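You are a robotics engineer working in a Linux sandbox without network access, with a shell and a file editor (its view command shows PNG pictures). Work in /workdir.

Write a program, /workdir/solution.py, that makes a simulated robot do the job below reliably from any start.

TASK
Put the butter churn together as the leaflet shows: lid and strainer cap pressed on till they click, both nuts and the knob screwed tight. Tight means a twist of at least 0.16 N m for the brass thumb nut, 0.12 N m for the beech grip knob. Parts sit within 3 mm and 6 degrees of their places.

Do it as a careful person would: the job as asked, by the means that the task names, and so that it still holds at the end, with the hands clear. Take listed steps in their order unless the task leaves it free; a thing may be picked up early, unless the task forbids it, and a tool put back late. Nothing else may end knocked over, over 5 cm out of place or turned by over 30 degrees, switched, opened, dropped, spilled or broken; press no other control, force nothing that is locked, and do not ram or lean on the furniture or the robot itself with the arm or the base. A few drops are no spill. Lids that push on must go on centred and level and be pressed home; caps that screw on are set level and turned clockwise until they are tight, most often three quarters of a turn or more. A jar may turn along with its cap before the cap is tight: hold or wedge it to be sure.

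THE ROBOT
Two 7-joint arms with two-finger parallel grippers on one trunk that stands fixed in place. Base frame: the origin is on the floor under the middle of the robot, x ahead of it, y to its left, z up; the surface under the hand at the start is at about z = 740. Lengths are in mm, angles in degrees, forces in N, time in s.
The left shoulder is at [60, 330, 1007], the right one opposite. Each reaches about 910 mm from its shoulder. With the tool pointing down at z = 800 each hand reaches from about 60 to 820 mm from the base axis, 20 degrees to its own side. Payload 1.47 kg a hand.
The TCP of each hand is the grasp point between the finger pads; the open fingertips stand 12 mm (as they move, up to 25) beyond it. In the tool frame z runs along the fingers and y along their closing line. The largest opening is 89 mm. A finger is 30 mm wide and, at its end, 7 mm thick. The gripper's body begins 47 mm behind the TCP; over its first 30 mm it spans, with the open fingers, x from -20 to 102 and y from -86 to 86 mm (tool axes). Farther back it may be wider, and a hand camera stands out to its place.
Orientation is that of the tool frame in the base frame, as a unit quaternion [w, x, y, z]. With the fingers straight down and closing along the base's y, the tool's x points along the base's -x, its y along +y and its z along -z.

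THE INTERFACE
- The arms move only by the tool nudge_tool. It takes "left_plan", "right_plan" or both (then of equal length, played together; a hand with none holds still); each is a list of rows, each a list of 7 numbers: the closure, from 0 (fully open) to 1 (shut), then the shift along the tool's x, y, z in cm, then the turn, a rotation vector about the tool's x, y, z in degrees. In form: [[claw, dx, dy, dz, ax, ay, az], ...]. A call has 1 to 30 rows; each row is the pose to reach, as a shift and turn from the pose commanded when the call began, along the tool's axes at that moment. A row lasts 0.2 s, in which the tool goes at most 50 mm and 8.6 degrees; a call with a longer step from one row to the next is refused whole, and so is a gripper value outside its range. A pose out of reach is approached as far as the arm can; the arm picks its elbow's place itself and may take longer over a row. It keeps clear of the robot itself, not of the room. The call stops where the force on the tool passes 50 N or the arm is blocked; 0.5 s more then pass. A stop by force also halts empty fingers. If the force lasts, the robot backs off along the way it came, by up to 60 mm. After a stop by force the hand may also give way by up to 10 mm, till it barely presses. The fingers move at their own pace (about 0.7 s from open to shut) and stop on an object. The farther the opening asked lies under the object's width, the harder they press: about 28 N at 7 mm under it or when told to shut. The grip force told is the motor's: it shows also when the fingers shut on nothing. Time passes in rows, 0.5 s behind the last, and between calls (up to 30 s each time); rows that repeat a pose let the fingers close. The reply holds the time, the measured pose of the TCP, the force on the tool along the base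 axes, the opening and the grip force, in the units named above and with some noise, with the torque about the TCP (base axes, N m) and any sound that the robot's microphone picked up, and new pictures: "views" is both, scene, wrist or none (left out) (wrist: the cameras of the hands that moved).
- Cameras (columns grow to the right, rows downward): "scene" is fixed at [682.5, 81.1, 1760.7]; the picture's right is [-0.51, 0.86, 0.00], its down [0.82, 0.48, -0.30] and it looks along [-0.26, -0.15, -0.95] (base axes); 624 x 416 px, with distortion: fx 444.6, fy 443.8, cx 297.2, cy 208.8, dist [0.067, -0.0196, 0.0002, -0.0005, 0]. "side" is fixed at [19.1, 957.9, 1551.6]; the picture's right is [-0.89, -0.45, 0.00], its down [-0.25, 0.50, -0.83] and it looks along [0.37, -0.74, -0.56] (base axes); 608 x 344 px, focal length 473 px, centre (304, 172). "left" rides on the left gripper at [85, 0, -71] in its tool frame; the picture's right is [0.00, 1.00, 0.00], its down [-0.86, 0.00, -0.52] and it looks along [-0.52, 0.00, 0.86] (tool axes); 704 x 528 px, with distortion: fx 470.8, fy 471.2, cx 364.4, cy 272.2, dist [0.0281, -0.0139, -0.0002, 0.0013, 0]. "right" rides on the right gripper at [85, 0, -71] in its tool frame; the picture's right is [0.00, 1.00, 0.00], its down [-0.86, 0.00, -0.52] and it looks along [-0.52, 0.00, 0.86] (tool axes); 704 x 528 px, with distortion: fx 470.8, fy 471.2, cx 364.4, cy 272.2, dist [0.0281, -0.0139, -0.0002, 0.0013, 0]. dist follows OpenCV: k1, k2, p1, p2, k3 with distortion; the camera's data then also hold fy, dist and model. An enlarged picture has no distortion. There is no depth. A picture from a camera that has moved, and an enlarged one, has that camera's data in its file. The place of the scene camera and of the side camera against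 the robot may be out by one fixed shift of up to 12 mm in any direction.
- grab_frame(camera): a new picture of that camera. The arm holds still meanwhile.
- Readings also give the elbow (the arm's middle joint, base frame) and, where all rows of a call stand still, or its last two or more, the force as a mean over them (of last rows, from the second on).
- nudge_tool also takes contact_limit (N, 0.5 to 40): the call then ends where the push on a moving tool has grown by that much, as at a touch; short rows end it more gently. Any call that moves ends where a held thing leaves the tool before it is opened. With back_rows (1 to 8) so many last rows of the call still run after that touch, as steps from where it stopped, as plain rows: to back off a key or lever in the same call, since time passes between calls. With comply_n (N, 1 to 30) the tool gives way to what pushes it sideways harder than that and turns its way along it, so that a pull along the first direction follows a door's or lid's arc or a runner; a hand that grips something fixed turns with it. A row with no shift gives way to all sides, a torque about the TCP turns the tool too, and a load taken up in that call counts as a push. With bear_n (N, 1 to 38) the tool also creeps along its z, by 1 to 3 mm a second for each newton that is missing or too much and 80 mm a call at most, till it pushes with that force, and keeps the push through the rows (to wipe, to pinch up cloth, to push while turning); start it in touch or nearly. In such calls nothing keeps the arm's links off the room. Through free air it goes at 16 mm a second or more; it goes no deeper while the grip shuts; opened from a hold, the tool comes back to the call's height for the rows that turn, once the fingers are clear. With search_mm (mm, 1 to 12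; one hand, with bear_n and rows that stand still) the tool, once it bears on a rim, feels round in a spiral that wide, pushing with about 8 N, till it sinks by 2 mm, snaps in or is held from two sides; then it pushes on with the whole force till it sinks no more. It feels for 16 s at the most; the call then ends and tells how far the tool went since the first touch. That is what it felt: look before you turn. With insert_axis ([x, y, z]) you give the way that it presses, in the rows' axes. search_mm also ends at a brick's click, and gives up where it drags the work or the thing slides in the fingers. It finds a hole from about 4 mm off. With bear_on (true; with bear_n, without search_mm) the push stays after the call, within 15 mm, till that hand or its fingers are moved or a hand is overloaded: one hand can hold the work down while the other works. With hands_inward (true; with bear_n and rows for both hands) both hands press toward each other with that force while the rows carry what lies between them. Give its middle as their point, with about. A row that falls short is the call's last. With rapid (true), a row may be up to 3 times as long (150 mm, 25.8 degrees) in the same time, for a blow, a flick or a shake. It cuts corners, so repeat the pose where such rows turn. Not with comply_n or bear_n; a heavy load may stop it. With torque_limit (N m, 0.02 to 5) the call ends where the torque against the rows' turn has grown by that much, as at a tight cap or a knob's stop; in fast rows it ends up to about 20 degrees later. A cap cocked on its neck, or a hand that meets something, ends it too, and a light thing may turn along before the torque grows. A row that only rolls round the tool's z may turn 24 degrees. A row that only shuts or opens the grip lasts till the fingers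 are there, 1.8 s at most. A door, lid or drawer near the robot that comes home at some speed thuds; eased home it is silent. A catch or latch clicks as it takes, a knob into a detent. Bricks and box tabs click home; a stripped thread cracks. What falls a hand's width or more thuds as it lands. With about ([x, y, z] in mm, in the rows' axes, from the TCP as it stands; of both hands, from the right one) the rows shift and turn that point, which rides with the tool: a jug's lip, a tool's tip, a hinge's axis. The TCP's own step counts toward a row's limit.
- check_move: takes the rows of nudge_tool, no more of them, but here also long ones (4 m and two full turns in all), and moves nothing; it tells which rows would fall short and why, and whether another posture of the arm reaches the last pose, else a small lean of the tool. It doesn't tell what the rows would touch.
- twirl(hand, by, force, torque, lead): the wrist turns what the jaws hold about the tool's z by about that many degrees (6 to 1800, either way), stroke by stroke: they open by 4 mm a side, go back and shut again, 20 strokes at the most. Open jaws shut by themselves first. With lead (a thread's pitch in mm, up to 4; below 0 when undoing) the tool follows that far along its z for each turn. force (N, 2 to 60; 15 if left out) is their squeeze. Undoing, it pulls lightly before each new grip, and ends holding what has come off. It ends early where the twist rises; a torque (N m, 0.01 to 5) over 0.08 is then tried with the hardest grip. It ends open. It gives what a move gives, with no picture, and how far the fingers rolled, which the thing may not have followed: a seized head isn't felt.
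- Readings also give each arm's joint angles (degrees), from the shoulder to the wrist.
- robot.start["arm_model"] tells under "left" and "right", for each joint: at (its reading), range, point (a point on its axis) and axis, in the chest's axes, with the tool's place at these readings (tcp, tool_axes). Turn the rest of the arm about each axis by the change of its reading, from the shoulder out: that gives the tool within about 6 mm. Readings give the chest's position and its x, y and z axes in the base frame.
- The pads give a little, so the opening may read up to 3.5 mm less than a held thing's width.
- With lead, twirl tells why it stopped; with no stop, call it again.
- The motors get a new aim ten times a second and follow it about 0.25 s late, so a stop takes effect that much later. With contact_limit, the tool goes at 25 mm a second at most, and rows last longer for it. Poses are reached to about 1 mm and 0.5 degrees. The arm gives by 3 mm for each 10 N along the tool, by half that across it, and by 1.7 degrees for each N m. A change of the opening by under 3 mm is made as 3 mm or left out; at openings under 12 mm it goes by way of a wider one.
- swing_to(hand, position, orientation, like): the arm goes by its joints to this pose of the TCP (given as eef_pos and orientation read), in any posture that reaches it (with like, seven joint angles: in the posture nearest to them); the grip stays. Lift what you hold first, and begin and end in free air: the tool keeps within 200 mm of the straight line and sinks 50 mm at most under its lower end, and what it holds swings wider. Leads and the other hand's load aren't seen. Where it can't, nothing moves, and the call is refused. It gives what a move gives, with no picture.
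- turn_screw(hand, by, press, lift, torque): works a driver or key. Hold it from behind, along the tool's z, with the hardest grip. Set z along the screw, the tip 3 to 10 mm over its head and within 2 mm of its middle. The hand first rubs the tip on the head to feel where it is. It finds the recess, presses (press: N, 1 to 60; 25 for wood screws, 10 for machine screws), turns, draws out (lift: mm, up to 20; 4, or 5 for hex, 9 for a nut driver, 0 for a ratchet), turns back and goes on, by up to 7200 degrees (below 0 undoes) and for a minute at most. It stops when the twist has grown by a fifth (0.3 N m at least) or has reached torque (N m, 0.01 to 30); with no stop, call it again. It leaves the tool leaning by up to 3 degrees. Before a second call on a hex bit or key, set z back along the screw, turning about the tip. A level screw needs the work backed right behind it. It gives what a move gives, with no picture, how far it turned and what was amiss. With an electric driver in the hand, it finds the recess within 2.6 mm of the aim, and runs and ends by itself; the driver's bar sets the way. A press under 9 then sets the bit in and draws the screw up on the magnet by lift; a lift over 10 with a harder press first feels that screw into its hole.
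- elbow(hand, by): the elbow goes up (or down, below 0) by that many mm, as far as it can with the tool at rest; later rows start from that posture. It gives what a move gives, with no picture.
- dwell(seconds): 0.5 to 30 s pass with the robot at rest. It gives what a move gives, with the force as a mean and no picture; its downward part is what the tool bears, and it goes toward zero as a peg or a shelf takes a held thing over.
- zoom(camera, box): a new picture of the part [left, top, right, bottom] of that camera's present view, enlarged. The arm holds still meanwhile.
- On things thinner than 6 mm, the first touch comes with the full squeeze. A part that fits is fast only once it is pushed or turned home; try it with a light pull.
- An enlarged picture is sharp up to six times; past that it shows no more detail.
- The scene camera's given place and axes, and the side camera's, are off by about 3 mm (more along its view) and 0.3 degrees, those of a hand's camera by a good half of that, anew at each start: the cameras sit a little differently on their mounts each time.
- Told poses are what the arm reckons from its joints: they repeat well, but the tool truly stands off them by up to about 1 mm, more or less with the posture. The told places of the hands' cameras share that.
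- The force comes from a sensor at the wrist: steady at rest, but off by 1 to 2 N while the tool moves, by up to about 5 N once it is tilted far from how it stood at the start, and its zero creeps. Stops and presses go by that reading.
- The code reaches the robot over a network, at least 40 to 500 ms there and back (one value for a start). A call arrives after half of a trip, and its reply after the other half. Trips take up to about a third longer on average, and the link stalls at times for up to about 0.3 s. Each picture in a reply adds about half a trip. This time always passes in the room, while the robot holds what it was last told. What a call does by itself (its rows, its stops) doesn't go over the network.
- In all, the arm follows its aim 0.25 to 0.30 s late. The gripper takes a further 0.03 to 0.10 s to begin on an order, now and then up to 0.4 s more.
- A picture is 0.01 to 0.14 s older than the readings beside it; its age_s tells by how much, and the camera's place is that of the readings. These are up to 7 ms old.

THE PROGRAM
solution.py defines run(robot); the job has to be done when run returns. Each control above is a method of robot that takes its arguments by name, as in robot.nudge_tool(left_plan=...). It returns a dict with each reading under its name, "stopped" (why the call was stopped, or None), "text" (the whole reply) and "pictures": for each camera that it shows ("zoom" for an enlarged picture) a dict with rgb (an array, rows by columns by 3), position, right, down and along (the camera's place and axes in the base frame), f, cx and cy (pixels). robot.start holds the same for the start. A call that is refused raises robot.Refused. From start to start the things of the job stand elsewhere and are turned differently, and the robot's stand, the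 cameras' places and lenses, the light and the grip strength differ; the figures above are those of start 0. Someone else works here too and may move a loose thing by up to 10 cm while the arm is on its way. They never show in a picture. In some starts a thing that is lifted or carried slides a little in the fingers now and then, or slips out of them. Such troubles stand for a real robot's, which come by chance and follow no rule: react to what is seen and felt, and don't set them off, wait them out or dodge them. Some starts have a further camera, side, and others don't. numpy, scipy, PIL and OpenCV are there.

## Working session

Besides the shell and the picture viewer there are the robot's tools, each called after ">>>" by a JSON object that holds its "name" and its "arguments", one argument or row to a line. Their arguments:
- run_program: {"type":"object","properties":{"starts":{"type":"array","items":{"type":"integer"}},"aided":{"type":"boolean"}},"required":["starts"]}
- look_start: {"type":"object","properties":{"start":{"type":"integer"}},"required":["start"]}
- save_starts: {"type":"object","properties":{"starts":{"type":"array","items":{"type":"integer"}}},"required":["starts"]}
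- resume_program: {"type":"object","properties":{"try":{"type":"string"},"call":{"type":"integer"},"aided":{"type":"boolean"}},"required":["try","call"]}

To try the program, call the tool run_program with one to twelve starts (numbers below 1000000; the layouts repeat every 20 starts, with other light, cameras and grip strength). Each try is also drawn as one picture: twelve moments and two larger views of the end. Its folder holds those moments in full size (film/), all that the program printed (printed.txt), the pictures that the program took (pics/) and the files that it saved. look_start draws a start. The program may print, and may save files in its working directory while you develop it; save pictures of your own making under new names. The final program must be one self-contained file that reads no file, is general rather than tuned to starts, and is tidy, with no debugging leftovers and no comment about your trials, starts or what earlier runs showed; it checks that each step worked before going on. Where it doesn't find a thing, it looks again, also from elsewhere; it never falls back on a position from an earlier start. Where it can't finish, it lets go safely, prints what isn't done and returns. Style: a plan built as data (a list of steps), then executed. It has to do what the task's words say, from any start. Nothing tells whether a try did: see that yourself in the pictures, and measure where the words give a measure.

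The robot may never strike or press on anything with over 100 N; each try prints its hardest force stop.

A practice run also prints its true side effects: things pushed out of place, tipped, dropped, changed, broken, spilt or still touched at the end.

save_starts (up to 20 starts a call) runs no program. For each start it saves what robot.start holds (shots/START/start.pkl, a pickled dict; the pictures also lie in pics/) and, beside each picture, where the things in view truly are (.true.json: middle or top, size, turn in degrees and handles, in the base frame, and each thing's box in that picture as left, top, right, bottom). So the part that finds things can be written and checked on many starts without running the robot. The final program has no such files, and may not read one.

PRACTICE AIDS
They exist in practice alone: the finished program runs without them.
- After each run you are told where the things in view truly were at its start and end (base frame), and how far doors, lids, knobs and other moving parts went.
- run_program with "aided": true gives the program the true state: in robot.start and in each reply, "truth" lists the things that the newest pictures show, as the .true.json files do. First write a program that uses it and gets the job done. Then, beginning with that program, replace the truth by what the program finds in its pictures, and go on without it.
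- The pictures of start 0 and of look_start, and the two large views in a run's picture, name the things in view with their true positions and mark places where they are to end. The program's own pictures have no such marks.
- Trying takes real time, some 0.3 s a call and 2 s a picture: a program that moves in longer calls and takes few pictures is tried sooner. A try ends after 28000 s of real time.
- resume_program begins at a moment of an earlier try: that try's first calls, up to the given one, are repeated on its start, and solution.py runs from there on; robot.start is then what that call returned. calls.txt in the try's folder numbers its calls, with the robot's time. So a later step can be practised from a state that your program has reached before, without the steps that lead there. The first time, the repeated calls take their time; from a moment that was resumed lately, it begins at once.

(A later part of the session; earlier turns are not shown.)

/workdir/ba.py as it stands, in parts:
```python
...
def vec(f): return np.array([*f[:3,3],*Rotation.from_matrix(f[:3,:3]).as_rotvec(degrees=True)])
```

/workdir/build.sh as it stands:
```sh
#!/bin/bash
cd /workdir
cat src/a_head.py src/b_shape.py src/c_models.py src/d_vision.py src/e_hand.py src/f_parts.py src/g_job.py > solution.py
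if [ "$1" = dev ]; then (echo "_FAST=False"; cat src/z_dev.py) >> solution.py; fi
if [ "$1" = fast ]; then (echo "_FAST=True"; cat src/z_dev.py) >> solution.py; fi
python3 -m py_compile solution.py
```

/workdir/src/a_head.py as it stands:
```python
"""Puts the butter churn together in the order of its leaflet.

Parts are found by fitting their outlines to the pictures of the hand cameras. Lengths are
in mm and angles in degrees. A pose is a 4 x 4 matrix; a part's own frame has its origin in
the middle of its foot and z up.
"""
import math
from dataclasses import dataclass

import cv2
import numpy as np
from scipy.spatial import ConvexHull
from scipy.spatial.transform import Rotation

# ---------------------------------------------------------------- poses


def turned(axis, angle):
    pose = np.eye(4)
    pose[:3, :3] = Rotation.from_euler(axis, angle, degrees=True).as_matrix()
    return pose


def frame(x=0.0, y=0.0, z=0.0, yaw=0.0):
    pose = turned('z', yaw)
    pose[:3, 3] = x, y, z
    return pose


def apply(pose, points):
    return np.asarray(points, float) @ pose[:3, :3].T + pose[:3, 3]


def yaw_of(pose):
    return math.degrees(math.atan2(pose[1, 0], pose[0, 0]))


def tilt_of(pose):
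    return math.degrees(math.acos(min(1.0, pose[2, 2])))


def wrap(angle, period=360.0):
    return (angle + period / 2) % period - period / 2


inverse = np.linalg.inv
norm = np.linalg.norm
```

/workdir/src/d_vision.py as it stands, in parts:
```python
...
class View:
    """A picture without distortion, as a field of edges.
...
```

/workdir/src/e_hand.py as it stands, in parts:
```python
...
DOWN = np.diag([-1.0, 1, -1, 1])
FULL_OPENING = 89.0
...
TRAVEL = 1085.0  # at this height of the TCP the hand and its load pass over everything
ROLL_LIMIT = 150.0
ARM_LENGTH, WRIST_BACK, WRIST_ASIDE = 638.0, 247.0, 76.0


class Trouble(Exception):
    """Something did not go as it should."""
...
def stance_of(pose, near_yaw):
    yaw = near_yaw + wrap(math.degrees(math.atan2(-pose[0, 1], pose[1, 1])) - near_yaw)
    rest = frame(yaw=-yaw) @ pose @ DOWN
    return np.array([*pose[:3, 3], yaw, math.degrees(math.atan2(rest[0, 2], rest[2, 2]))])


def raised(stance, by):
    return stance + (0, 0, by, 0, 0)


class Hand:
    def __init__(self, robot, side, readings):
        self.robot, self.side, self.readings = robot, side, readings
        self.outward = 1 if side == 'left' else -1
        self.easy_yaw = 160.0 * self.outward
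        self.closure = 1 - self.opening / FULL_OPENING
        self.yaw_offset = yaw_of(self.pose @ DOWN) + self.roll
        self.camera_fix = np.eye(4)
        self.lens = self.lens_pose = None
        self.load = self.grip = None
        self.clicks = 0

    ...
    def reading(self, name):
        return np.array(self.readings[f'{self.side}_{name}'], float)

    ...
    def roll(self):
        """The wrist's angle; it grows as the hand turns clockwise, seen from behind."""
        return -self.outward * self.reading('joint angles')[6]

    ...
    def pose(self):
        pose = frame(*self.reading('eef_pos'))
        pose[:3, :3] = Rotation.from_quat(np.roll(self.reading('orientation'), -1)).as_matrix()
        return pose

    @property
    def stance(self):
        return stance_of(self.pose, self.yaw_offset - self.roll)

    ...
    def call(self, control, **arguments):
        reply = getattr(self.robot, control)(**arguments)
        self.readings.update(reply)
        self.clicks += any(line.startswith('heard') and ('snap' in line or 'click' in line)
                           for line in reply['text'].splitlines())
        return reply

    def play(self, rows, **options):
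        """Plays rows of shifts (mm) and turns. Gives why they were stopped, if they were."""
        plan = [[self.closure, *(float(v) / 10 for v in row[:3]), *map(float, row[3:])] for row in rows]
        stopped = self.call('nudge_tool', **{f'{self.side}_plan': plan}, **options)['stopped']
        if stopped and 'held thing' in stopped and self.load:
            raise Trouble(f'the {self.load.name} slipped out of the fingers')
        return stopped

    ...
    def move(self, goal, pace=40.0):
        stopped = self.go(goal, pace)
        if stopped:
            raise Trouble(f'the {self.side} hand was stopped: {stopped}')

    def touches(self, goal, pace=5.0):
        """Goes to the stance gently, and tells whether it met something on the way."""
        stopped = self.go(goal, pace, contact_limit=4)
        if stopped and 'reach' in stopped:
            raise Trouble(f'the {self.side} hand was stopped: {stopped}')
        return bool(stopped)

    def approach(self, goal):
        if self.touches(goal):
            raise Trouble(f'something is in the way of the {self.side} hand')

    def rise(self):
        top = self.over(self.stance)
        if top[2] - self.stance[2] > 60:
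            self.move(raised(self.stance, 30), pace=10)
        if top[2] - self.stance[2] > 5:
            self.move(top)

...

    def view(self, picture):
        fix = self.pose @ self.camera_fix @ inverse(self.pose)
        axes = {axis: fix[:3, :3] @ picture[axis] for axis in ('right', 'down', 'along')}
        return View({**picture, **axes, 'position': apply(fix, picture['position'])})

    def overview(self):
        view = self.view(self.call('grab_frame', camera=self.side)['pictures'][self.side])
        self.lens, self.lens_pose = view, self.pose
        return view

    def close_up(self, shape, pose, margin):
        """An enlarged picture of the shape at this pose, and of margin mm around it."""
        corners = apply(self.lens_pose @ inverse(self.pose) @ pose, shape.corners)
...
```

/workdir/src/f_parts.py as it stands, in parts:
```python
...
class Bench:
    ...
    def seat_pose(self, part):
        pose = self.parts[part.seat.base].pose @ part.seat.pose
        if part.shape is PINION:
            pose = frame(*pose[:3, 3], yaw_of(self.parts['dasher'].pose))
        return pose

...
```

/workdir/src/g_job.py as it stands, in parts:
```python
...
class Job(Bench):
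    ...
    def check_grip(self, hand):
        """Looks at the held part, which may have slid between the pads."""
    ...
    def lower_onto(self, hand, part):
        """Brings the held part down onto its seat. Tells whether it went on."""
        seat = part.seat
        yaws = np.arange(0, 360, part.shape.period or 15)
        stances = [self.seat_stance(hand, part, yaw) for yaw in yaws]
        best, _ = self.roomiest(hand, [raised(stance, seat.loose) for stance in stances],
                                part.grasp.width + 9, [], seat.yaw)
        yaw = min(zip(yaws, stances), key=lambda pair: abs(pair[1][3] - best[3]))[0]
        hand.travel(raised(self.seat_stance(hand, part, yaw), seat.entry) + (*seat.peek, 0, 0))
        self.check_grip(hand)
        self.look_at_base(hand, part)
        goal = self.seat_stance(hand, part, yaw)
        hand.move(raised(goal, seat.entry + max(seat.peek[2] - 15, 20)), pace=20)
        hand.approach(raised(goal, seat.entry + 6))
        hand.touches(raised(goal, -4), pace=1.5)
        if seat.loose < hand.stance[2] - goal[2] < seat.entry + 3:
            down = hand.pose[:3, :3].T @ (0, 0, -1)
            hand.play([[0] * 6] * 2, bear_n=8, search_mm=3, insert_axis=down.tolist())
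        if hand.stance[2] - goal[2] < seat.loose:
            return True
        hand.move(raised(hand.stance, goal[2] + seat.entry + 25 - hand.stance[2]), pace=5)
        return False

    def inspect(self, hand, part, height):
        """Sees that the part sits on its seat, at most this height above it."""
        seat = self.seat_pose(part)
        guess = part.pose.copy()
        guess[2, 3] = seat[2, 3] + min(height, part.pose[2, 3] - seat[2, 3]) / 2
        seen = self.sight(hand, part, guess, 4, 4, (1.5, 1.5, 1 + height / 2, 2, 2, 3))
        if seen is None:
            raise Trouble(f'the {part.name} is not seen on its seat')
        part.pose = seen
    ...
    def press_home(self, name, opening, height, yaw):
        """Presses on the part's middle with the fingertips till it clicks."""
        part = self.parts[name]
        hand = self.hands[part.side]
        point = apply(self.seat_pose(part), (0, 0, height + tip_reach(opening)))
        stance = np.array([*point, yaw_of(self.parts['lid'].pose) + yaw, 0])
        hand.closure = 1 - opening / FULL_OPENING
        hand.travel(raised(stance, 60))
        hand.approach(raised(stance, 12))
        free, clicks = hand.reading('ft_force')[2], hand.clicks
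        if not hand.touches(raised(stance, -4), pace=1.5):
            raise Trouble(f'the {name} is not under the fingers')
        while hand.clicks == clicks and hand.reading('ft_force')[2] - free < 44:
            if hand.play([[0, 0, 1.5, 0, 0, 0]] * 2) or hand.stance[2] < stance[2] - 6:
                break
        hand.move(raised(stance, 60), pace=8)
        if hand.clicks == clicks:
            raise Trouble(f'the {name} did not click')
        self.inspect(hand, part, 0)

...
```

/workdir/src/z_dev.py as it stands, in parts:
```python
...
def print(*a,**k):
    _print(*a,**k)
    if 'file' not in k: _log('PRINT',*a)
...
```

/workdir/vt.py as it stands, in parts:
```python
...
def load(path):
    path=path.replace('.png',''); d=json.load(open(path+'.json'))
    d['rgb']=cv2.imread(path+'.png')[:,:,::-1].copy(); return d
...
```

View /tmp/m.png

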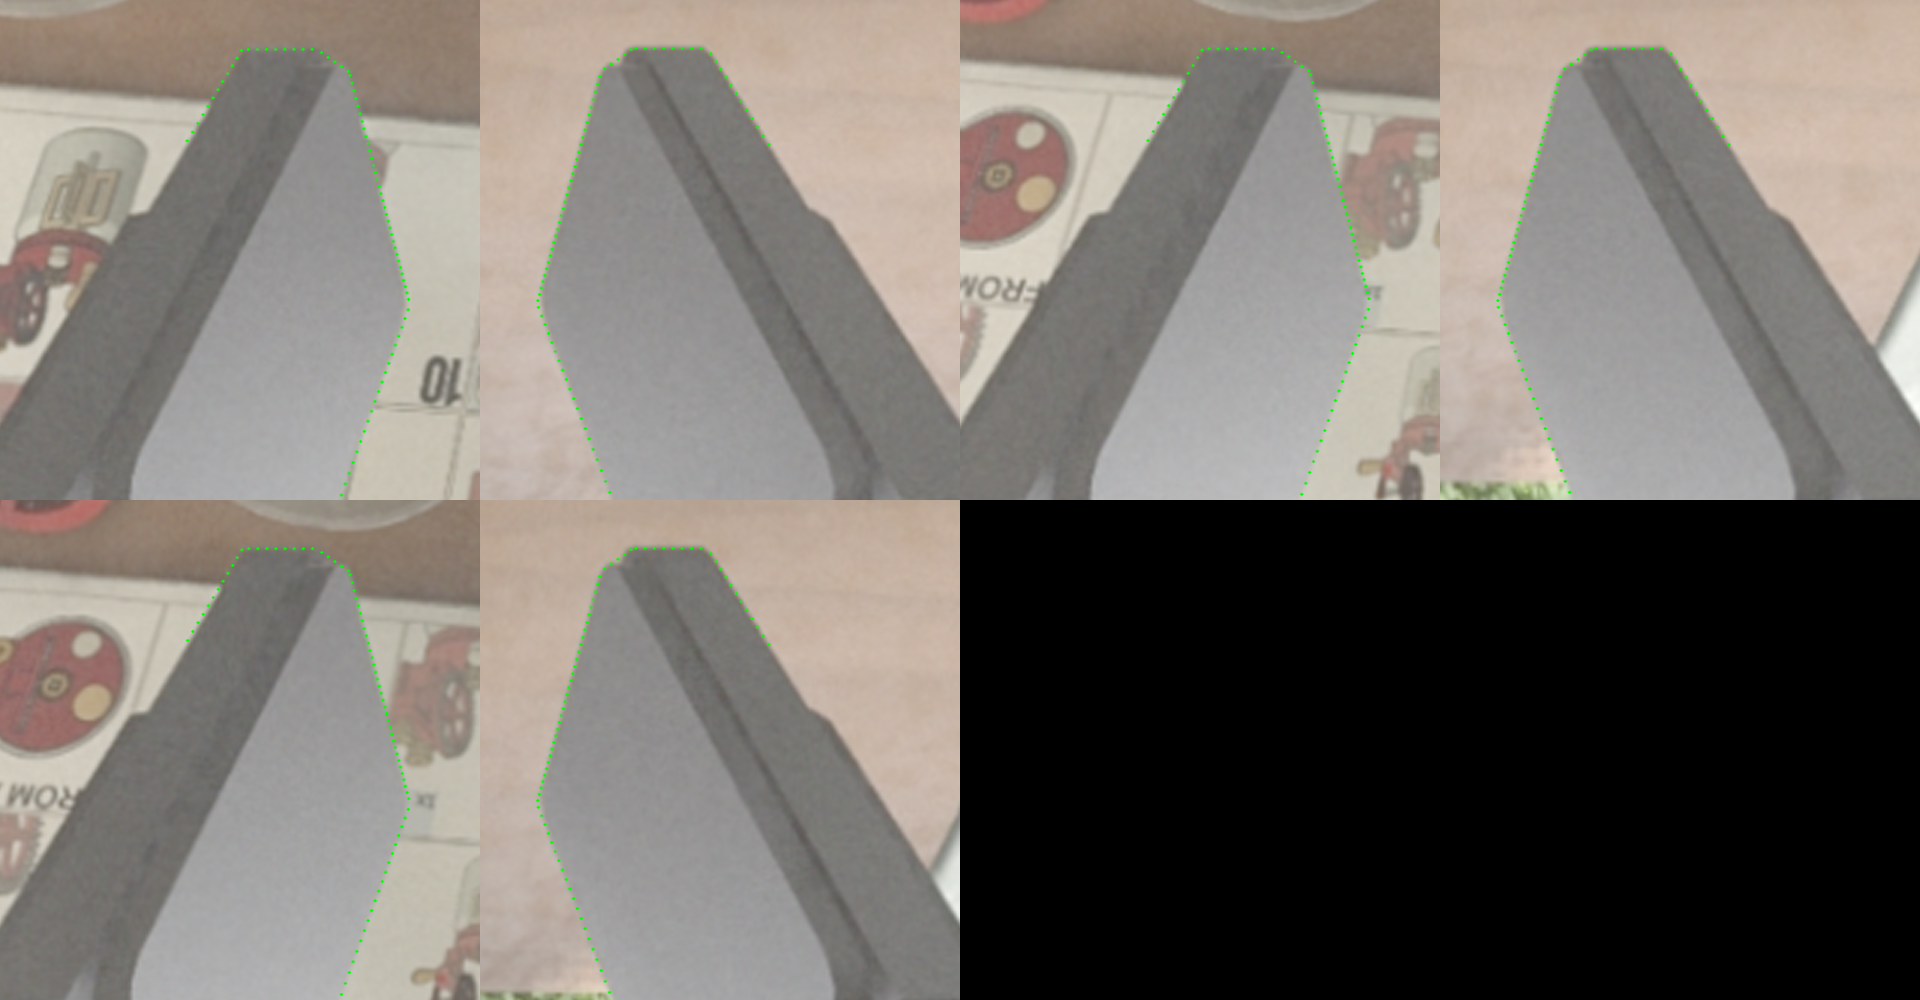

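```bash
cd /workdir; cat > /tmp/t14.py <<'E'
exec(open('/workdir/ba.py').read())
N=np.array([[0,-.8563,-.5165,85],[1,0,0,0],[0,-.5165,.8563,-71],[0,0,0,1]]); A=[]
for s in list(range(20))+list(range(100,120)):
    r=pickle.load(open('shots/%d/start.pkl'%s,'rb'))
    for h in ('left','right'):
        q=r[h+'_orientation']; T=np.eye(4); T[:3,:3]=Rotation.from_quat([*q[1:],q[0]]).as_matrix(); T[:3,3]=r[h+'_eef_pos']
        p=r['pictures'][h]; C=np.eye(4); C[:3,:3]=np.array([p['right'],p['down'],p['along']]).T; C[:3,3]=p['position']
        A.append([*(inverse(T)@C)[:3,3],*vec(inverse(T)@C@inverse(N))[3:]])
A=np.array(A); print(A[:6],A.mean(0),A.std(0))
for st in (2,7):
    A=[]
    for o in pickle.load(open('runs/022_start%d/ds.pkl'%st,'rb')):
        p=o['pic']; C=np.eye(4); C[:3,:3]=np.array([p['right'],p['down'],p['along']]).T; C[:3,3]=p['position']
        A.append([*(inverse(o['tool'])@C)[:3,3],*vec(inverse(o['tool'])@C@inverse(N))[3:]])
    A=np.array(A); print(A.mean(0),A.std(0))
E
python3 /tmp/t14.py
```

```text
[[ 85.54   0.4  -70.43  -0.02  -0.04  -0.03]
 [ 85.3   -0.41 -71.    -0.03  -0.07  -0.03]
 [ 85.1   -0.09 -70.3   -0.03   0.01   0.05]
 [ 84.8   -0.33 -71.    -0.06  -0.01   0.03]
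 [ 85.46   0.34 -70.07   0.05  -0.07   0.14]
 [ 85.2   -0.53 -71.2   -0.02  -0.02   0.12]] [ 85.08   0.04 -70.72   0.    -0.03   0.02] [0.34 0.36 0.48 0.06 0.07 0.06]
[ 85.09   0.03 -70.63   0.02  -0.03   0.1 ] [0.4  0.42 0.54 0.08 0.09 0.07]
[ 85.1   -0.05 -70.68  -0.    -0.05  -0.05] [0.44 0.42 0.46 0.15 0.13 0.07]
```

```bash
cd /workdir; cat src/a_head.py src/b_shape.py src/c_models.py src/d_vision.py src/e_hand.py > solution.py; cat >> solution.py <<'E'
def run(robot):
    np.set_printoptions(precision=2,suppress=True,linewidth=200)
    R=dict(robot.start); h=Hand(robot,'left',R); out=open('log.txt','w')
    def cam():
        p=h.call('grab_frame',camera='left')['pictures']['left']; C=np.eye(4); C[:3,:3]=np.array([p['right'],p['down'],p['along']]).T; C[:3,3]=p['position']
        T=C@inverse(np.array([[0,-.8563,-.5165,85],[1,0,0,0],[0,-.5165,.8563,-71],[0,0,0,1]])); return stance_of(T,h.stance[3])
    for goal in (None,[500,50,1000,180,0],[450,300,900,90,0],[450,300,950,90,0]):
        if goal: h.move(np.array(goal,float))
        for i in range(4):
            print(goal,h.stance,cam(),file=out); h.call('dwell',seconds=0.5)
E
```

```text
(no output)
```

>>> {"name": "run_program", "arguments": {
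  "starts": [103],
  "aided": true
}}

```text
start 103: the program ran to its end; ended at 44 s after 36 calls; force stops 0; side effects: none; picture: runs/029_start103/film.png
truly, at the start (base frame, mm): glass churn jar middle [519.0, 27.0, 811.0], turned -104.0 degrees; beech dasher middle [393.0, 186.0, 828.0], turned -77.0 degrees; brass washer middle [629.0, -327.0, 755.0], turned -78.0 degrees; brass pinion middle [367.0, -34.0, 748.0], turned -110.0 degrees; crank wheel middle [636.0, -176.0, 795.0], turned -94.0 degrees; red bearing bar middle [551.0, -129.0, 749.0], turned 19.0 degrees; red churn lid middle [614.0, 208.0, 786.0], turned -80.0 degrees; brass thumb nut middle [482.0, -278.0, 748.0], turned -101.0 degrees; brass thumb nut middle [531.0, -273.0, 748.0], turned -112.0 degrees; white strainer cap middle [442.0, 301.0, 748.0], turned -60.0 degrees; beech grip knob middle [514.0, 398.0, 768.0], turned -64.0 degrees; dasher block middle [393.0, 186.0, 753.0], turned -97.0 degrees; washer rest middle [629.0, -327.0, 747.0], turned -78.0 degrees
truly, at the end (base frame, mm): glass churn jar middle [519.0, 27.0, 811.0], turned -104.0 degrees; beech dasher middle [393.0, 186.0, 828.0], turned -77.0 degrees; brass washer middle [629.0, -327.0, 755.0], turned -78.0 degrees; brass pinion middle [367.0, -34.0, 748.0], turned -110.0 degrees; crank wheel middle [636.0, -176.0, 795.0], turned -94.0 degrees; red bearing bar middle [551.0, -129.0, 749.0], turned 19.0 degrees; red churn lid middle [614.0, 208.0, 786.0], turned -80.0 degrees; brass thumb nut middle [482.0, -278.0, 748.0], turned -101.0 degrees; brass thumb nut middle [531.0, -273.0, 748.0], turned -112.0 degrees; white strainer cap middle [442.0, 301.0, 748.0], turned -60.0 degrees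; beech grip knob middle [514.0, 398.0, 768.0], turned -64.0 degrees; dasher block middle [393.0, 186.0, 753.0], turned -97.0 degrees; washer rest middle [629.0, -327.0, 747.0], turned -78.0 degrees
```

```bash
cd /workdir; cat $(ls -d runs/* | tail -1)/log.txt
```

```text
None [ 455.9   217.8  1051.1     0.11    0.  ] [ 456.05  218.08 1050.55    0.09    0.04]
None [ 456.    217.6  1051.1     0.11    0.  ] [ 456.06  218.01 1050.55    0.12    0.03]
None [ 456.    217.6  1051.1     0.11    0.  ] [ 456.06  218.01 1050.55    0.12    0.03]
None [ 456.    217.6  1051.1     0.11    0.  ] [ 456.06  218.01 1050.55    0.12    0.03]
[500, 50, 1000, 180, 0] [ 499.5    50.   1000.4   180.11    0.  ] [ 500.1    50.33 1000.12  179.95   -0.08]
[500, 50, 1000, 180, 0] [ 499.6    50.2  1000.6   179.89    0.  ] [ 500.09   50.36 1000.13  179.93   -0.09]
[500, 50, 1000, 180, 0] [ 499.6    50.2  1000.6   179.89    0.  ] [ 500.09   50.36 1000.13  179.93   -0.09]
[500, 50, 1000, 180, 0] [ 499.6    50.2  1000.6   179.89    0.  ] [ 500.09   50.36 1000.13  179.93   -0.09]
[450, 300, 900, 90, 0] [450.7  299.7  899.7   89.92   0.16] [450.85 300.03 899.    90.02   0.06]
[450, 300, 900, 90, 0] [450.7  299.6  899.7   90.08   0.08] [450.78 300.03 898.92  90.07   0.05]
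[450, 300, 900, 90, 0] [450.7  299.6  899.7   90.08   0.08] [450.78 300.03 898.92  90.07   0.05]
[450, 300, 900, 90, 0] [450.7  299.6  899.7   90.08   0.08] [450.77 300.03 898.92  90.07   0.05]
[450, 300, 950, 90, 0] [449.7  300.3  950.5   90.    -0.16] [449.78 300.52 949.28  90.01  -0.18]
[450, 300, 950, 90, 0] [449.6  300.3  950.1   90.    -0.16] [449.89 300.52 949.28  90.01  -0.18]
[450, 300, 950, 90, 0] [449.6  300.3  950.1   90.    -0.16] [449.89 300.52 949.27  90.01  -0.18]
[450, 300, 950, 90, 0] [449.6  300.3  950.1   90.    -0.16] [449.89 300.52 949.28  90.01  -0.18]
```

```bash
cd /workdir
python3 - <<'E'
s=open('src/e_hand.py').read()
s=s.replace("""        self.closure = 1 - self.opening / FULL_OPENING
        self.yaw_offset = yaw_of(self.pose @ DOWN) + self.roll
        self.camera_fix = np.eye(4)
        self.lens = self.lens_pose = None
""","""        self.closure = 1 - self.opening / FULL_OPENING
        self.drift, self.camera_fix = np.eye(4), np.eye(4)
        self.yaw_offset = yaw_of(self.pose @ DOWN) + self.roll
        self.mount = self.lens = self.lens_pose = None
""")
s=s.replace("""        pose = frame(*self.reading('eef_pos'))
        pose[:3, :3] = Rotation.from_quat(np.roll(self.reading('orientation'), -1)).as_matrix()
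        return pose
""","""        \"\"\"The tool's pose as read, less the drift of that reading against the camera's place.\"\"\"
        pose = self.drift.copy()
        pose[:3, :3] = pose[:3, :3] @ Rotation.from_quat(np.roll(self.reading('orientation'), -1)).as_matrix()
        pose[:3, 3] += self.reading('eef_pos')
        return pose
""")
a=s.index('    def view(self'); b=s.index('    def overview')
s=s[:a]+'''    def view(self, picture):
        camera = frame(*picture['position'])
        camera[:3, :3] = Rotation.from_matrix(np.transpose([picture[axis] for axis in AXES])).as_matrix()
        if self.mount is None:
            self.mount = inverse(self.pose) @ camera
        tool, read = camera @ inverse(self.mount), self.pose
        self.drift[:3, :3] = tool[:3, :3] @ read[:3, :3].T @ self.drift[:3, :3]
        self.drift[:3, 3] += tool[:3, 3] - read[:3, 3]
        camera = tool @ self.camera_fix @ self.mount
        return View({**picture, **dict(zip(AXES, camera[:3, :3].T)), 'position': camera[:3, 3]})

'''+s[b:]
s=s.replace("ROLL_LIMIT = 150.0\n","ROLL_LIMIT = 150.0\nAXES = 'right', 'down', 'along'\n")
open('src/e_hand.py','w').write(s)
s=open('src/g_job.py').read()
s=s.replace("""        while hand.clicks == clicks and hand.reading('ft_force')[2] - free < 44:
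            if hand.play([[0, 0, 1.5, 0, 0, 0]] * 2) or hand.stance[2] < stance[2] - 6:
                break
        hand.move(raised(stance, 60), pace=8)
""","""        while hand.clicks == clicks and hand.reading('ft_force')[2] - free < 44:
            if hand.play([[0, 0, 1.5, 0, 0, 0]] * 2) or hand.stance[2] < stance[2] - 6:
                break
        hand.back_off(60)
""")
s=s.replace("""        hand.touches(raised(goal, -4), pace=1.5)
        if seat.loose < hand.stance[2] - goal[2] < seat.entry + 3:
            down = hand.pose[:3, :3].T @ (0, 0, -1)
            hand.play([[0] * 6] * 2, bear_n=8, search_mm=3, insert_axis=down.tolist())
        if hand.stance[2] - goal[2] < seat.loose:
            return True
        hand.move(raised(hand.stance, goal[2] + seat.entry + 25 - hand.stance[2]), pace=5)
        return False
""","""        hand.touches(raised(goal, -4), pace=1.5)
        self.check_grip(hand)
        height, aside = self.miss(hand)
        if seat.loose < height < seat.entry + 3 and aside < 2:
            down = hand.pose[:3, :3].T @ (0, 0, -1)
            hand.play([[0] * 6] * 2, bear_n=8, search_mm=3, insert_axis=down.tolist())
            height, aside = self.miss(hand)
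        if height < seat.loose and aside < 4:
            return True
        hand.back_off(seat.entry + 25 - height)
        return False

    def miss(self, hand):
        \"\"\"How far the held part is above its seat, and beside it.\"\"\"
        offset = (hand.pose @ hand.grip - self.seat_pose(hand.load))[:3, 3]
        return offset[2], norm(offset[:2])
""")
s=s.replace("""        hand.approach(raised(goal, seat.entry + 6))
        hand.touches(raised(goal, -4), pace=1.5)
""","""        if not hand.touches(raised(goal, seat.entry + 6)):
            hand.touches(raised(goal, -4), pace=1.5)
""")
open('src/g_job.py','w').write(s)
s=open('src/e_hand.py').read()
s=s.replace("""    def rise(self):
""","""    def back_off(self, height):
        \"\"\"Goes straight up from a touch, in which the arm may still be pressing.\"\"\"
        up, count = self.pose[:3, :3].T @ (0, 0, height), min(30, math.ceil(height / 6))
        if self.play([[*up * (row + 1) / count, 0, 0, 0] for row in range(count)]):
            raise Trouble(f'the {self.side} hand is caught')

    def rise(self):
""")
open('src/e_hand.py','w').write(s)
E
./build.sh fast
```

```text
(no output)
```

>>> {"name": "run_program", "arguments": {
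  "starts": [100,103],
  "aided": true
}}

```text
start 100: the program crashed; ended at 233 s after 164 calls; force stops 0; side effects: ch lid is still touched; ch wheel is still touched; picture: runs/030_start100/film.png
truly, at the start (base frame, mm): glass churn jar middle [532.0, 14.0, 811.0], turned -103.0 degrees; beech dasher middle [439.0, 204.0, 828.0], turned -76.0 degrees; brass washer middle [582.0, -298.0, 755.0], turned -59.0 degrees; brass pinion middle [453.0, -189.0, 748.0], turned -87.0 degrees; crank wheel middle [615.0, -184.0, 795.0], turned -106.0 degrees; red bearing bar middle [382.0, -248.0, 749.0], turned 28.0 degrees; red churn lid middle [594.0, 211.0, 786.0], turned -90.0 degrees; brass thumb nut middle [522.0, -236.0, 748.0], turned -106.0 degrees; brass thumb nut middle [462.0, -284.0, 748.0], turned -97.0 degrees; white strainer cap middle [469.0, 339.0, 748.0], turned -98.0 degrees; beech grip knob middle [574.0, 337.0, 768.0], turned -126.0 degrees; dasher block middle [439.0, 204.0, 753.0], turned -96.0 degrees; washer rest middle [582.0, -298.0, 747.0], turned -59.0 degrees
truly, at the end (base frame, mm): glass churn jar middle [533.0, 14.0, 811.0], turned -103.0 degrees; beech dasher middle [532.0, 14.0, 830.0], turned -87.0 degrees; brass washer middle [533.0, 15.0, 892.0], turned 18.0 degrees; brass pinion middle [532.0, 15.0, 901.0], turned 3.0 degrees; crank wheel middle [535.0, -55.0, 967.0], turned 113.0 degrees; red bearing bar middle [382.0, -248.0, 749.0], turned 28.0 degrees; red churn lid middle [533.0, 9.0, 917.0], turned -88.0 degrees; brass thumb nut middle [522.0, -236.0, 748.0], turned -106.0 degrees; brass thumb nut middle [462.0, -284.0, 748.0], turned -97.0 degrees; white strainer cap middle [469.0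, 339.0, 748.0], turned -98.0 degrees; beech grip knob middle [574.0, 337.0, 768.0], turned -126.0 degrees; leaflet middle [798.0, -20.0, 873.0], turned -91.0 degrees; washer rest middle [582.0, -298.0, 747.0], turned -59.0 degrees; dasher block middle [439.0, 204.0, 753.0], turned -96.0 degrees
Traceback (most recent call last):
  File "solution.py", line 1118, in run
    action(job, subject, *details)
    ~~~~~~^^^^^^^^^^^^^^^^^^^^^^^^
  File "solution.py", line 1183, in w
    _log('STEP',f.__name__,a); return f(self,*a)
                                      ~^^^^^^^^^
  File "solution.py", line 985, in put_on
    if not any(self.lower_onto(hand, part) for _ in range(3)):
           ~~~^^^^^^^^^^^^^^^^^^^^^^^^^^^^^^^^^^^^^^^^^^^^^^^
  File "solution.py", line 985, in <genexpr>
    if not any(self.lower_onto(hand, part) for _ in range(3)):
               ~~~~~~~~~~~~~~~^^^^^^^^^^^^
  File "solution.py", line 1174, in w
    r=f(self,*a,**k); _log(' ',name,after(self,r,*a)); return r
  File "solution.py", line 945, in lower_onto
    hand.back_off(seat.entry + 25 - height)
    ~~~~~~~~~~~~~^^^^^^^^^^^^^^^^^^^^^^^^^^
  File "solution.py", line 541, in back_off
    if self.play([[*up * (row + 1) / count, 0, 0, 0] for row in range(count)]):
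       ~~~~~~~~~^^^^^^^^^^^^^^^^^^^^^^^^^^^^^^^^^^^^^^^^^^^^^^^^^^^^^^^^^^^^^^
  File "solution.py", line 502, in play
    stopped = self.call('nudge_tool', **{f'{self.side}_plan': plan}, **options)['stopped']
              ~~~~~~~~~^^^^^^^^^^^^^^^^^^^^^^^^^^^^^^^^^^^^^^^^^^^^^^^^^^^^^^^^
  File "solution.py", line 1146, in _c
    r=_call(self,control,**a); _S['n']+=1; _S['clock']=r.get('clock',_S['clock'])
  File "solution.py", line 493, in call
    reply = getattr(self.robot, control)(**arguments)
Refused: the rows must be a list of 1 to 30 entries

start 103: the program ran to its end; ended at 365 s after 203 calls; force stops 0; side effects: none; picture: runs/030_start103/film.png
truly, at the start (base frame, mm): glass churn jar middle [519.0, 27.0, 811.0], turned -104.0 degrees; beech dasher middle [393.0, 186.0, 828.0], turned -77.0 degrees; brass washer middle [629.0, -327.0, 755.0], turned -78.0 degrees; brass pinion middle [367.0, -34.0, 748.0], turned -110.0 degrees; crank wheel middle [636.0, -176.0, 795.0], turned -94.0 degrees; red bearing bar middle [551.0, -129.0, 749.0], turned 19.0 degrees; red churn lid middle [614.0, 208.0, 786.0], turned -80.0 degrees; brass thumb nut middle [482.0, -278.0, 748.0], turned -101.0 degrees; brass thumb nut middle [531.0, -273.0, 748.0], turned -112.0 degrees; white strainer cap middle [442.0, 301.0, 748.0], turned -60.0 degrees; beech grip knob middle [514.0, 398.0, 768.0], turned -64.0 degrees; dasher block middle [393.0, 186.0, 753.0], turned -97.0 degrees; washer rest middle [629.0, -327.0, 747.0], turned -78.0 degrees
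truly, at the end (base frame, mm): glass churn jar middle [519.0, 27.0, 811.0], turned -104.0 degrees; beech dasher middle [519.0, 27.0, 830.0], turned -89.0 degrees; brass washer middle [519.0, 27.0, 892.0], turned 3.0 degrees; brass pinion middle [519.0, 28.0, 901.0], turned -89.0 degrees; crank wheel middle [521.0, -40.0, 925.0], turned 178.0 degrees; red bearing bar middle [520.0, -26.0, 951.0], turned 92.0 degrees; red churn lid middle [519.0, 22.0, 917.0], turned -88.0 degrees; brass thumb nut middle [463.0, -225.0, 748.0], turned 153.0 degrees; brass thumb nut middle [531.0, -273.0, 748.0], turned -112.0 degrees; white strainer cap middle [442.0, 301.0, 748.0], turned -60.0 degrees; beech grip knob middle [514.0, 398.0, 768.0], turned -64.0 degrees; washer rest middle [629.0, -327.0, 747.0], turned -78.0 degrees; dasher block middle [392.0, 186.0, 753.0], turned -97.0 degrees; leaflet middle [817.0, -32.0, 873.0], turned -96.0 degrees
NOT DONE put_on first nut the first nut slipped out of the fingers
```

```bash
cd /workdir; grep -A60 "STEP put_on ('washer" runs/030_start100/log.txt | sed 's/guess \[[^]]*\]//; s/stopped in row \([0-9]*\) ([a-z]* hand): the force on the tool changed/touch/' | cut -c1-230; echo; grep -A80 "STEP put_on ('washer" runs/030_start103/log.txt | sed 's/guess \[[^]]*\]//; s/stopped in row \([0-9]*\) ([a-z]* hand): the force on the tool changed/touch/' | cut -c1-230
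```

```text
 101   143 STEP put_on ('washer',)
 101   143   choose_grasp ('washer', (70, 15), 18.0)
 104   148   sight washer 0.90 [ 582.7 -299.2  754.1  121.1    0. ]  TRUE [ 582. -298.  754.  -59.    0.]
 107   152   sight washer 0.89 [ 582.6 -299.3  753.9  121.     0. ]  TRUE [ 582. -298.  754.  -59.    0.]
 113   162   grip washer 0.79 d [-1.4  0.   1.3] [-0.1  2.5  0.1] at [-0.4 -0.  28.9] SLID w 22.0 F 25.3 [ 531.6   14.9  957.1 -163.3    2.6] TRUE [531.  16. 959.  17.   1.]
 114   162   sight lid 0.78 [533.8  14.2 870.8 -87.5   0.2]  TRUE [532.8  14.5 870.  -88.    0. ]
 118   170   grip washer 0.76 d [-0.   0.   0.3] [ 0.2  1.1 -0. ] at [-1.8  0.  30.2]  w 22.0 F 25.8 [ 533.7   14.   888.8 -162.3    1.2] TRUE [533.  15. 890.  18.   3.]
 118   170   lower_onto ('washer', True, 'off', array([-0.1, -0.1, -1.2]), array([533.5,   9.3, 916.4, -92. ,  12.6]), array([-1.3, -0.7,  4.2]))
 121   174   sight washer 0.82 [ 534.    14.   889.5 -162.2    3.1]  TRUE [533.  15. 890.  18.   0.]
 122   175 STEP put_on ('pinion',)
 122   175   choose_grasp ('pinion', (210, 0), 18.0)
 127   182   sight pinion 0.86 [ 453.9 -189.7  740.1    2.9    0. ]  TRUE [ 453. -189.  740.  -87.    0.]
 130   186   sight pinion 0.80 [ 453.7 -189.8  739.6    2.9    0. ]  TRUE [ 453. -189.  740.  -87.    0.]
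 136   195   grip pinion 0.78 d [-2.6  0.1  2.1] [ 0.  -2.1 -0.1] at [-0.3 -0.  25.7] SLID w 23.2 F 26.1 [535.1  12.8 956.   93.6   2.2] TRUE [533.  15. 958.   4.   0.]
 137   195   sight lid 0.79 [533.1  14.4 870.6 -87.6   0.2]  TRUE [532.8  14.5 870.  -88.    0. ]
 140   204     right nudge_tool ['contact_limit'] stopped in row 20 (right hand): the force on the tool change [] [532.8  14.9 922.2 -56.8   1.6] F [ 0.1 -2.7  1.2] w 23.2 J [ 48.  25. -15.  92.   9.  64. -93.]
 141   204   grip pinion 0.77 d [ 2.  -0.  -1.8] [ 0.1  0.6 -0.1] at [-3.   0.1 27.8] SLID w 23.2 F 26.0 [532.6  15.  892.9  93.1   0.3] TRUE [532.  15. 893.   3.   1.]
 141   204   lower_onto ('pinion', True, 'off', array([-0.5,  0.7, -0.3]), array([532.4,  15.1, 922.9, -56.9,   1.7]), array([ 0.1, -2.7,  1.2]))
 144   207   sight pinion 0.91 [532.5  15.8 894.   93.3   0.6]  TRUE [532.  15. 893.   3.   0.]
 145   208 STEP put_on ('crank wheel',)
 145   208   choose_grasp ('crank wheel', (0, 0), 18.0)
 150   214   sight crank wheel 0.76 [ 619.1 -172.8  740.  -106.4    0. ]  TRUE [ 618.2 -172.9  740.  -106.     0. ]
 153   220   sight crank wheel 0.73 [ 619.2 -172.9  739.7 -106.5    0. ]  TRUE [ 618.2 -172.9  740.  -106.     0. ]
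 159   229   grip crank wheel 0.73 d [-0.2  0.1 -3.7] [  0.1 -13.7  -0.1] at [-1.4  0.  25.9] SLID w 16.0 F 25.9 [587.    3.1 986.  -88.2  76.6] TRUE [588.8 -42.5 923.  -89.   77. ]
 160   229   sight lid 0.61 [533.3  14.9 870.7 -87.9   0.2]  TRUE [532.8  14.5 870.  -88.    0. ]
 162   232     right nudge_tool ['contact_limit'] touch [] [536.4 -77.3 951.3 -87.9 103.8] F [ 1.6 -2.   1.8] w 16.0 J [  11.   36.  -13.  116.   99.  109. -149.]
 163   232   grip crank wheel 0.71 d [-0.1 -0.1  0.1] [-0.1  0.1  0.2] at [-1.6  0.1 22.2]  w 16.0 F 26.1 [534.    0.9 979.7 114.7  90.4] TRUE [539.3 -65.7 914.  112.   90. ]

 102   180 STEP put_on ('washer',)
 102   180   choose_grasp ('washer', (90, 0), 18.0)
 105   185   sight washer 0.86 [ 628.3 -325.9  754.5  102.     0. ]  TRUE [ 629. -327.  754.  -78.    0.]
 108   189   sight washer 0.85 [ 628.6 -325.9  754.9  102.     0. ]  TRUE [ 629. -327.  754.  -78.    0.]
 114   201   grip washer 0.86 d [ 0.2  0.1 -0.3] [ 0.  -0.3 -0. ] at [-0.2  0.  25.4] SLID w 23.2 F 28.0 [ 518.9   27.9  957.8 -178.     0.6] TRUE [520.  28. 957.   2.   0.]
 115   201   sight lid 0.78 [517.9  27.3 871.5 -87.8   0.1]  TRUE [518.8  27.5 870.  -88.    0. ]
 118   211     right nudge_tool ['contact_limit'] stopped in row 22 (right hand): the force on the tool change [] [518.   27.6 916.  -87.5   0.4] F [ 0.  -0.2  0.5] w 23.2 J [ 47.  24. -11.  94.   6.  62. -58.]
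 119   211   grip washer 0.75 d [ 1.  -0.  -0.8] [ 0.1  1.3 -0. ] at [-0.   0.1 25.1] SLID w 23.2 F 28.0 [ 518.4   28.7  894.5 -177.4    1.7] TRUE [520.  28. 893.   3.   1.]
 119   211   lower_onto ('washer', True, 'off', array([0.4, 1.4, 3.5]), array([518.4,  27.6, 916.2, -87.5,   0.6]), array([ 0. , -0.2,  0.5]))
 122   215   sight washer 0.88 [ 518.2   26.9  890.4 -177.5    4.7]  TRUE [519.  27. 890.   3.   0.]
 123   217 STEP put_on ('pinion',)
 123   217   choose_grasp ('pinion', (270, 0), 18.0)
 128   225   sight pinion 0.89 [365.8 -33.8 740.3 -19.7   0. ]  TRUE [ 367.  -34.  740. -110.    0.]
 131   230   sight pinion 0.82 [365.7 -34.1 739.9 -19.6   0. ]  TRUE [ 367.  -34.  740. -110.    0.]
 137   241   grip pinion 0.77 d [ 0.1  0.1 -0.3] [ 0.2 -0.8  0. ] at [-1.3 -0.  25.1]  w 23.2 F 28.1 [518.7  27.1 959.3   0.7   0.6] TRUE [520.  28. 959. -89.   0.]
 138   241   sight lid 0.81 [517.7  27.4 871.4 -87.8   0.1]  TRUE [518.8  27.5 870.  -88.    0. ]
 141   252     right nudge_tool ['contact_limit'] stopped in row 21 (right hand): the force on the tool change [] [517.5  28.6 922.7 -88.8   0.2] F [ 0.2 -0.2  0.4] w 23.2 J [ 47.  24. -11.  93.   6.  64. -57.]
 142   252   grip pinion 0.72 d [ 0.3  0.1 -0.5] [ 0.  -0.8 -0.1] at [-1.3 -0.  25.1]  w 23.2 F 27.4 [517.5  27.8 893.7   1.4   0.9] TRUE [519.  28. 893. -89.   1.]
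 142   252   lower_onto ('pinion', True, 'off', array([-0.3,  0.1, -0.8]), array([517.7,  28.8, 922.4, -88.9,   0.2]), array([ 0.2, -0.2,  0.4]))
 145   256   sight pinion 0.90 [517.2  28.7 895.1   1.1   0.5]  TRUE [519.  28. 893. -89.   0.]
 146   258 STEP put_on ('crank wheel',)
 146   258   choose_grasp ('crank wheel', (0, 0), 18.0)
 151   266   sight crank wheel 0.80 [ 635.  -164.1  740.5  -93.8    0. ]  TRUE [ 636.8 -164.5  740.   -94.     0. ]
 154   272   sight crank wheel 0.76 [ 635.2 -164.   740.9  -93.9    0. ]  TRUE [ 636.8 -164.5  740.   -94.     0. ]
 160   284   grip crank wheel 0.72 d [-0.1  0.  -0.4] [-0.1 -0.4  0.2] at [-0.6  0.  25.5] SLID w 16.0 F 27.9 [ 574.4   15.9  999.1 -108.8   89.5] TRUE [ 584.8  -31.7  934.  -126.    89. ]
 161   284   sight lid 0.67 [517.5  28.  871.8 -88.4   0.1]  TRUE [518.8  27.5 870.  -88.    0. ]
 164   294     right nudge_tool ['contact_limit'] stopped in row 15 (right hand): the force on the tool change [] [520.  -65.9 913.1 -88.   90.5] F [-0.2 -0.1  0.5] w 16.0 J [   6.   30.   -4.  120.   92.   92. -150.]
 165   294   grip crank wheel 0.46 d [ 0.1 -0.2 -0.7] [-0.  -0.7  0.2] at [-0.7  0.  25.1] SLID w 16.0 F 28.5 [ 517.7   14.9  937.  -118.5   89.5] TRUE [532.4 -43.4 873.  173.   90. ]
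 165   294   lower_onto ('crank wheel', True, 'off', array([-0.2, -0.2, -1.9]), array([520.4, -65.7, 913.9, -88. ,  90.6]), array([-0.2, -0.1,  0.5]))
 168   299   sight crank wheel 0.49 [517.6  15.  937.5  -2.3  89.7]  TRUE [532.5 -42.2 873.  179.   90. ]
 169   301 STEP put_on ('bearing bar',)
 169   301   choose_grasp ('bearing bar', (90, -15), 18.0)
 174   312   sight bearing bar 0.91 [ 549.7 -129.5  739.3   18.9    0. ]  TRUE [ 551. -129.  740.   19.    0.]
 177   317   sight bearing bar 0.91 [ 549.6 -129.3  738.9   18.9    0. ]  TRUE [ 551. -129.  740.   19.    0.]
 183   328   grip bearing bar 0.89 d [-0.   0.1 -0. ] [-0.2 -0.2 -0.1] at [ 0.6  0.  28.7]  w 26.0 F 27.9 [ 518.3  -24.8 1009.2   91.8    0.3] TRUE [ 520.  -26. 1010.   92.    0.]
 184   328   sight lid 0.70 [517.7  28.1 870.6 -88.5   0.1]  TRUE [518.8  27.5 870.  -88.    0. ]
 187   338     right nudge_tool ['contact_limit'] stopped in row 20 (right hand): the force on the tool change [] [ 526.3  -25.1  972.9 -178.4  -15.3] F [-0.1 -0.1  0.1] w 26.0 J [-115.  -40.  124.   73.   36.   97.   11.]
 188   338   grip bearing bar 0.82 d [-0.2  0.   0. ] [-0.1 -0.2 -0.1] at [ 0.6  0.  28.7]  w 26.0 F 27.9 [519.1 -25.5 940.4  91.7   0.5] TRUE [521. -26. 942.  92.   0.]
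 188   338   lower_onto ('bearing bar', True, 'off', array([ 0.1, -0.5, -2.2]), array([ 526.2,  -25.4,  972.7, -178.4,  -15.2]), array([-0.1, -0.1,  0.1]))
 191   343   sight bearing bar 0.90 [518.9 -25.1 940.8  91.6   0.4]  TRUE [520. -26. 942.  92.   0.]
 192   345 STEP put_on ('first nut',)
 192   345   choose_grasp ('first nut', (210, 0), 18.0)
 197   353   sight first nut 0.93 [ 480.5 -277.6  740.2   -0.2    0. ]  TRUE [ 482. -278.  740. -101.    0.]
 200   359   sight first nut 0.85 [ 480.3 -277.8  739.7   -0.1    0. ]  TRUE [ 482. -278.  740. -101.    0.]
 203   365     right nudge_tool [] stopped in row 5 (right hand): the held thing left the tool; ['heard: thud'] [ 480.9 -277.3  943.4 -150.3    0.4] F [-0.5 -0.4 -0.2] w 0.0 J [-99.  22. 112. 128. -23.  62.  -4.]
 203   365 PRINT NOT DONE put_on first nut the first nut slipped out of the fingers
```

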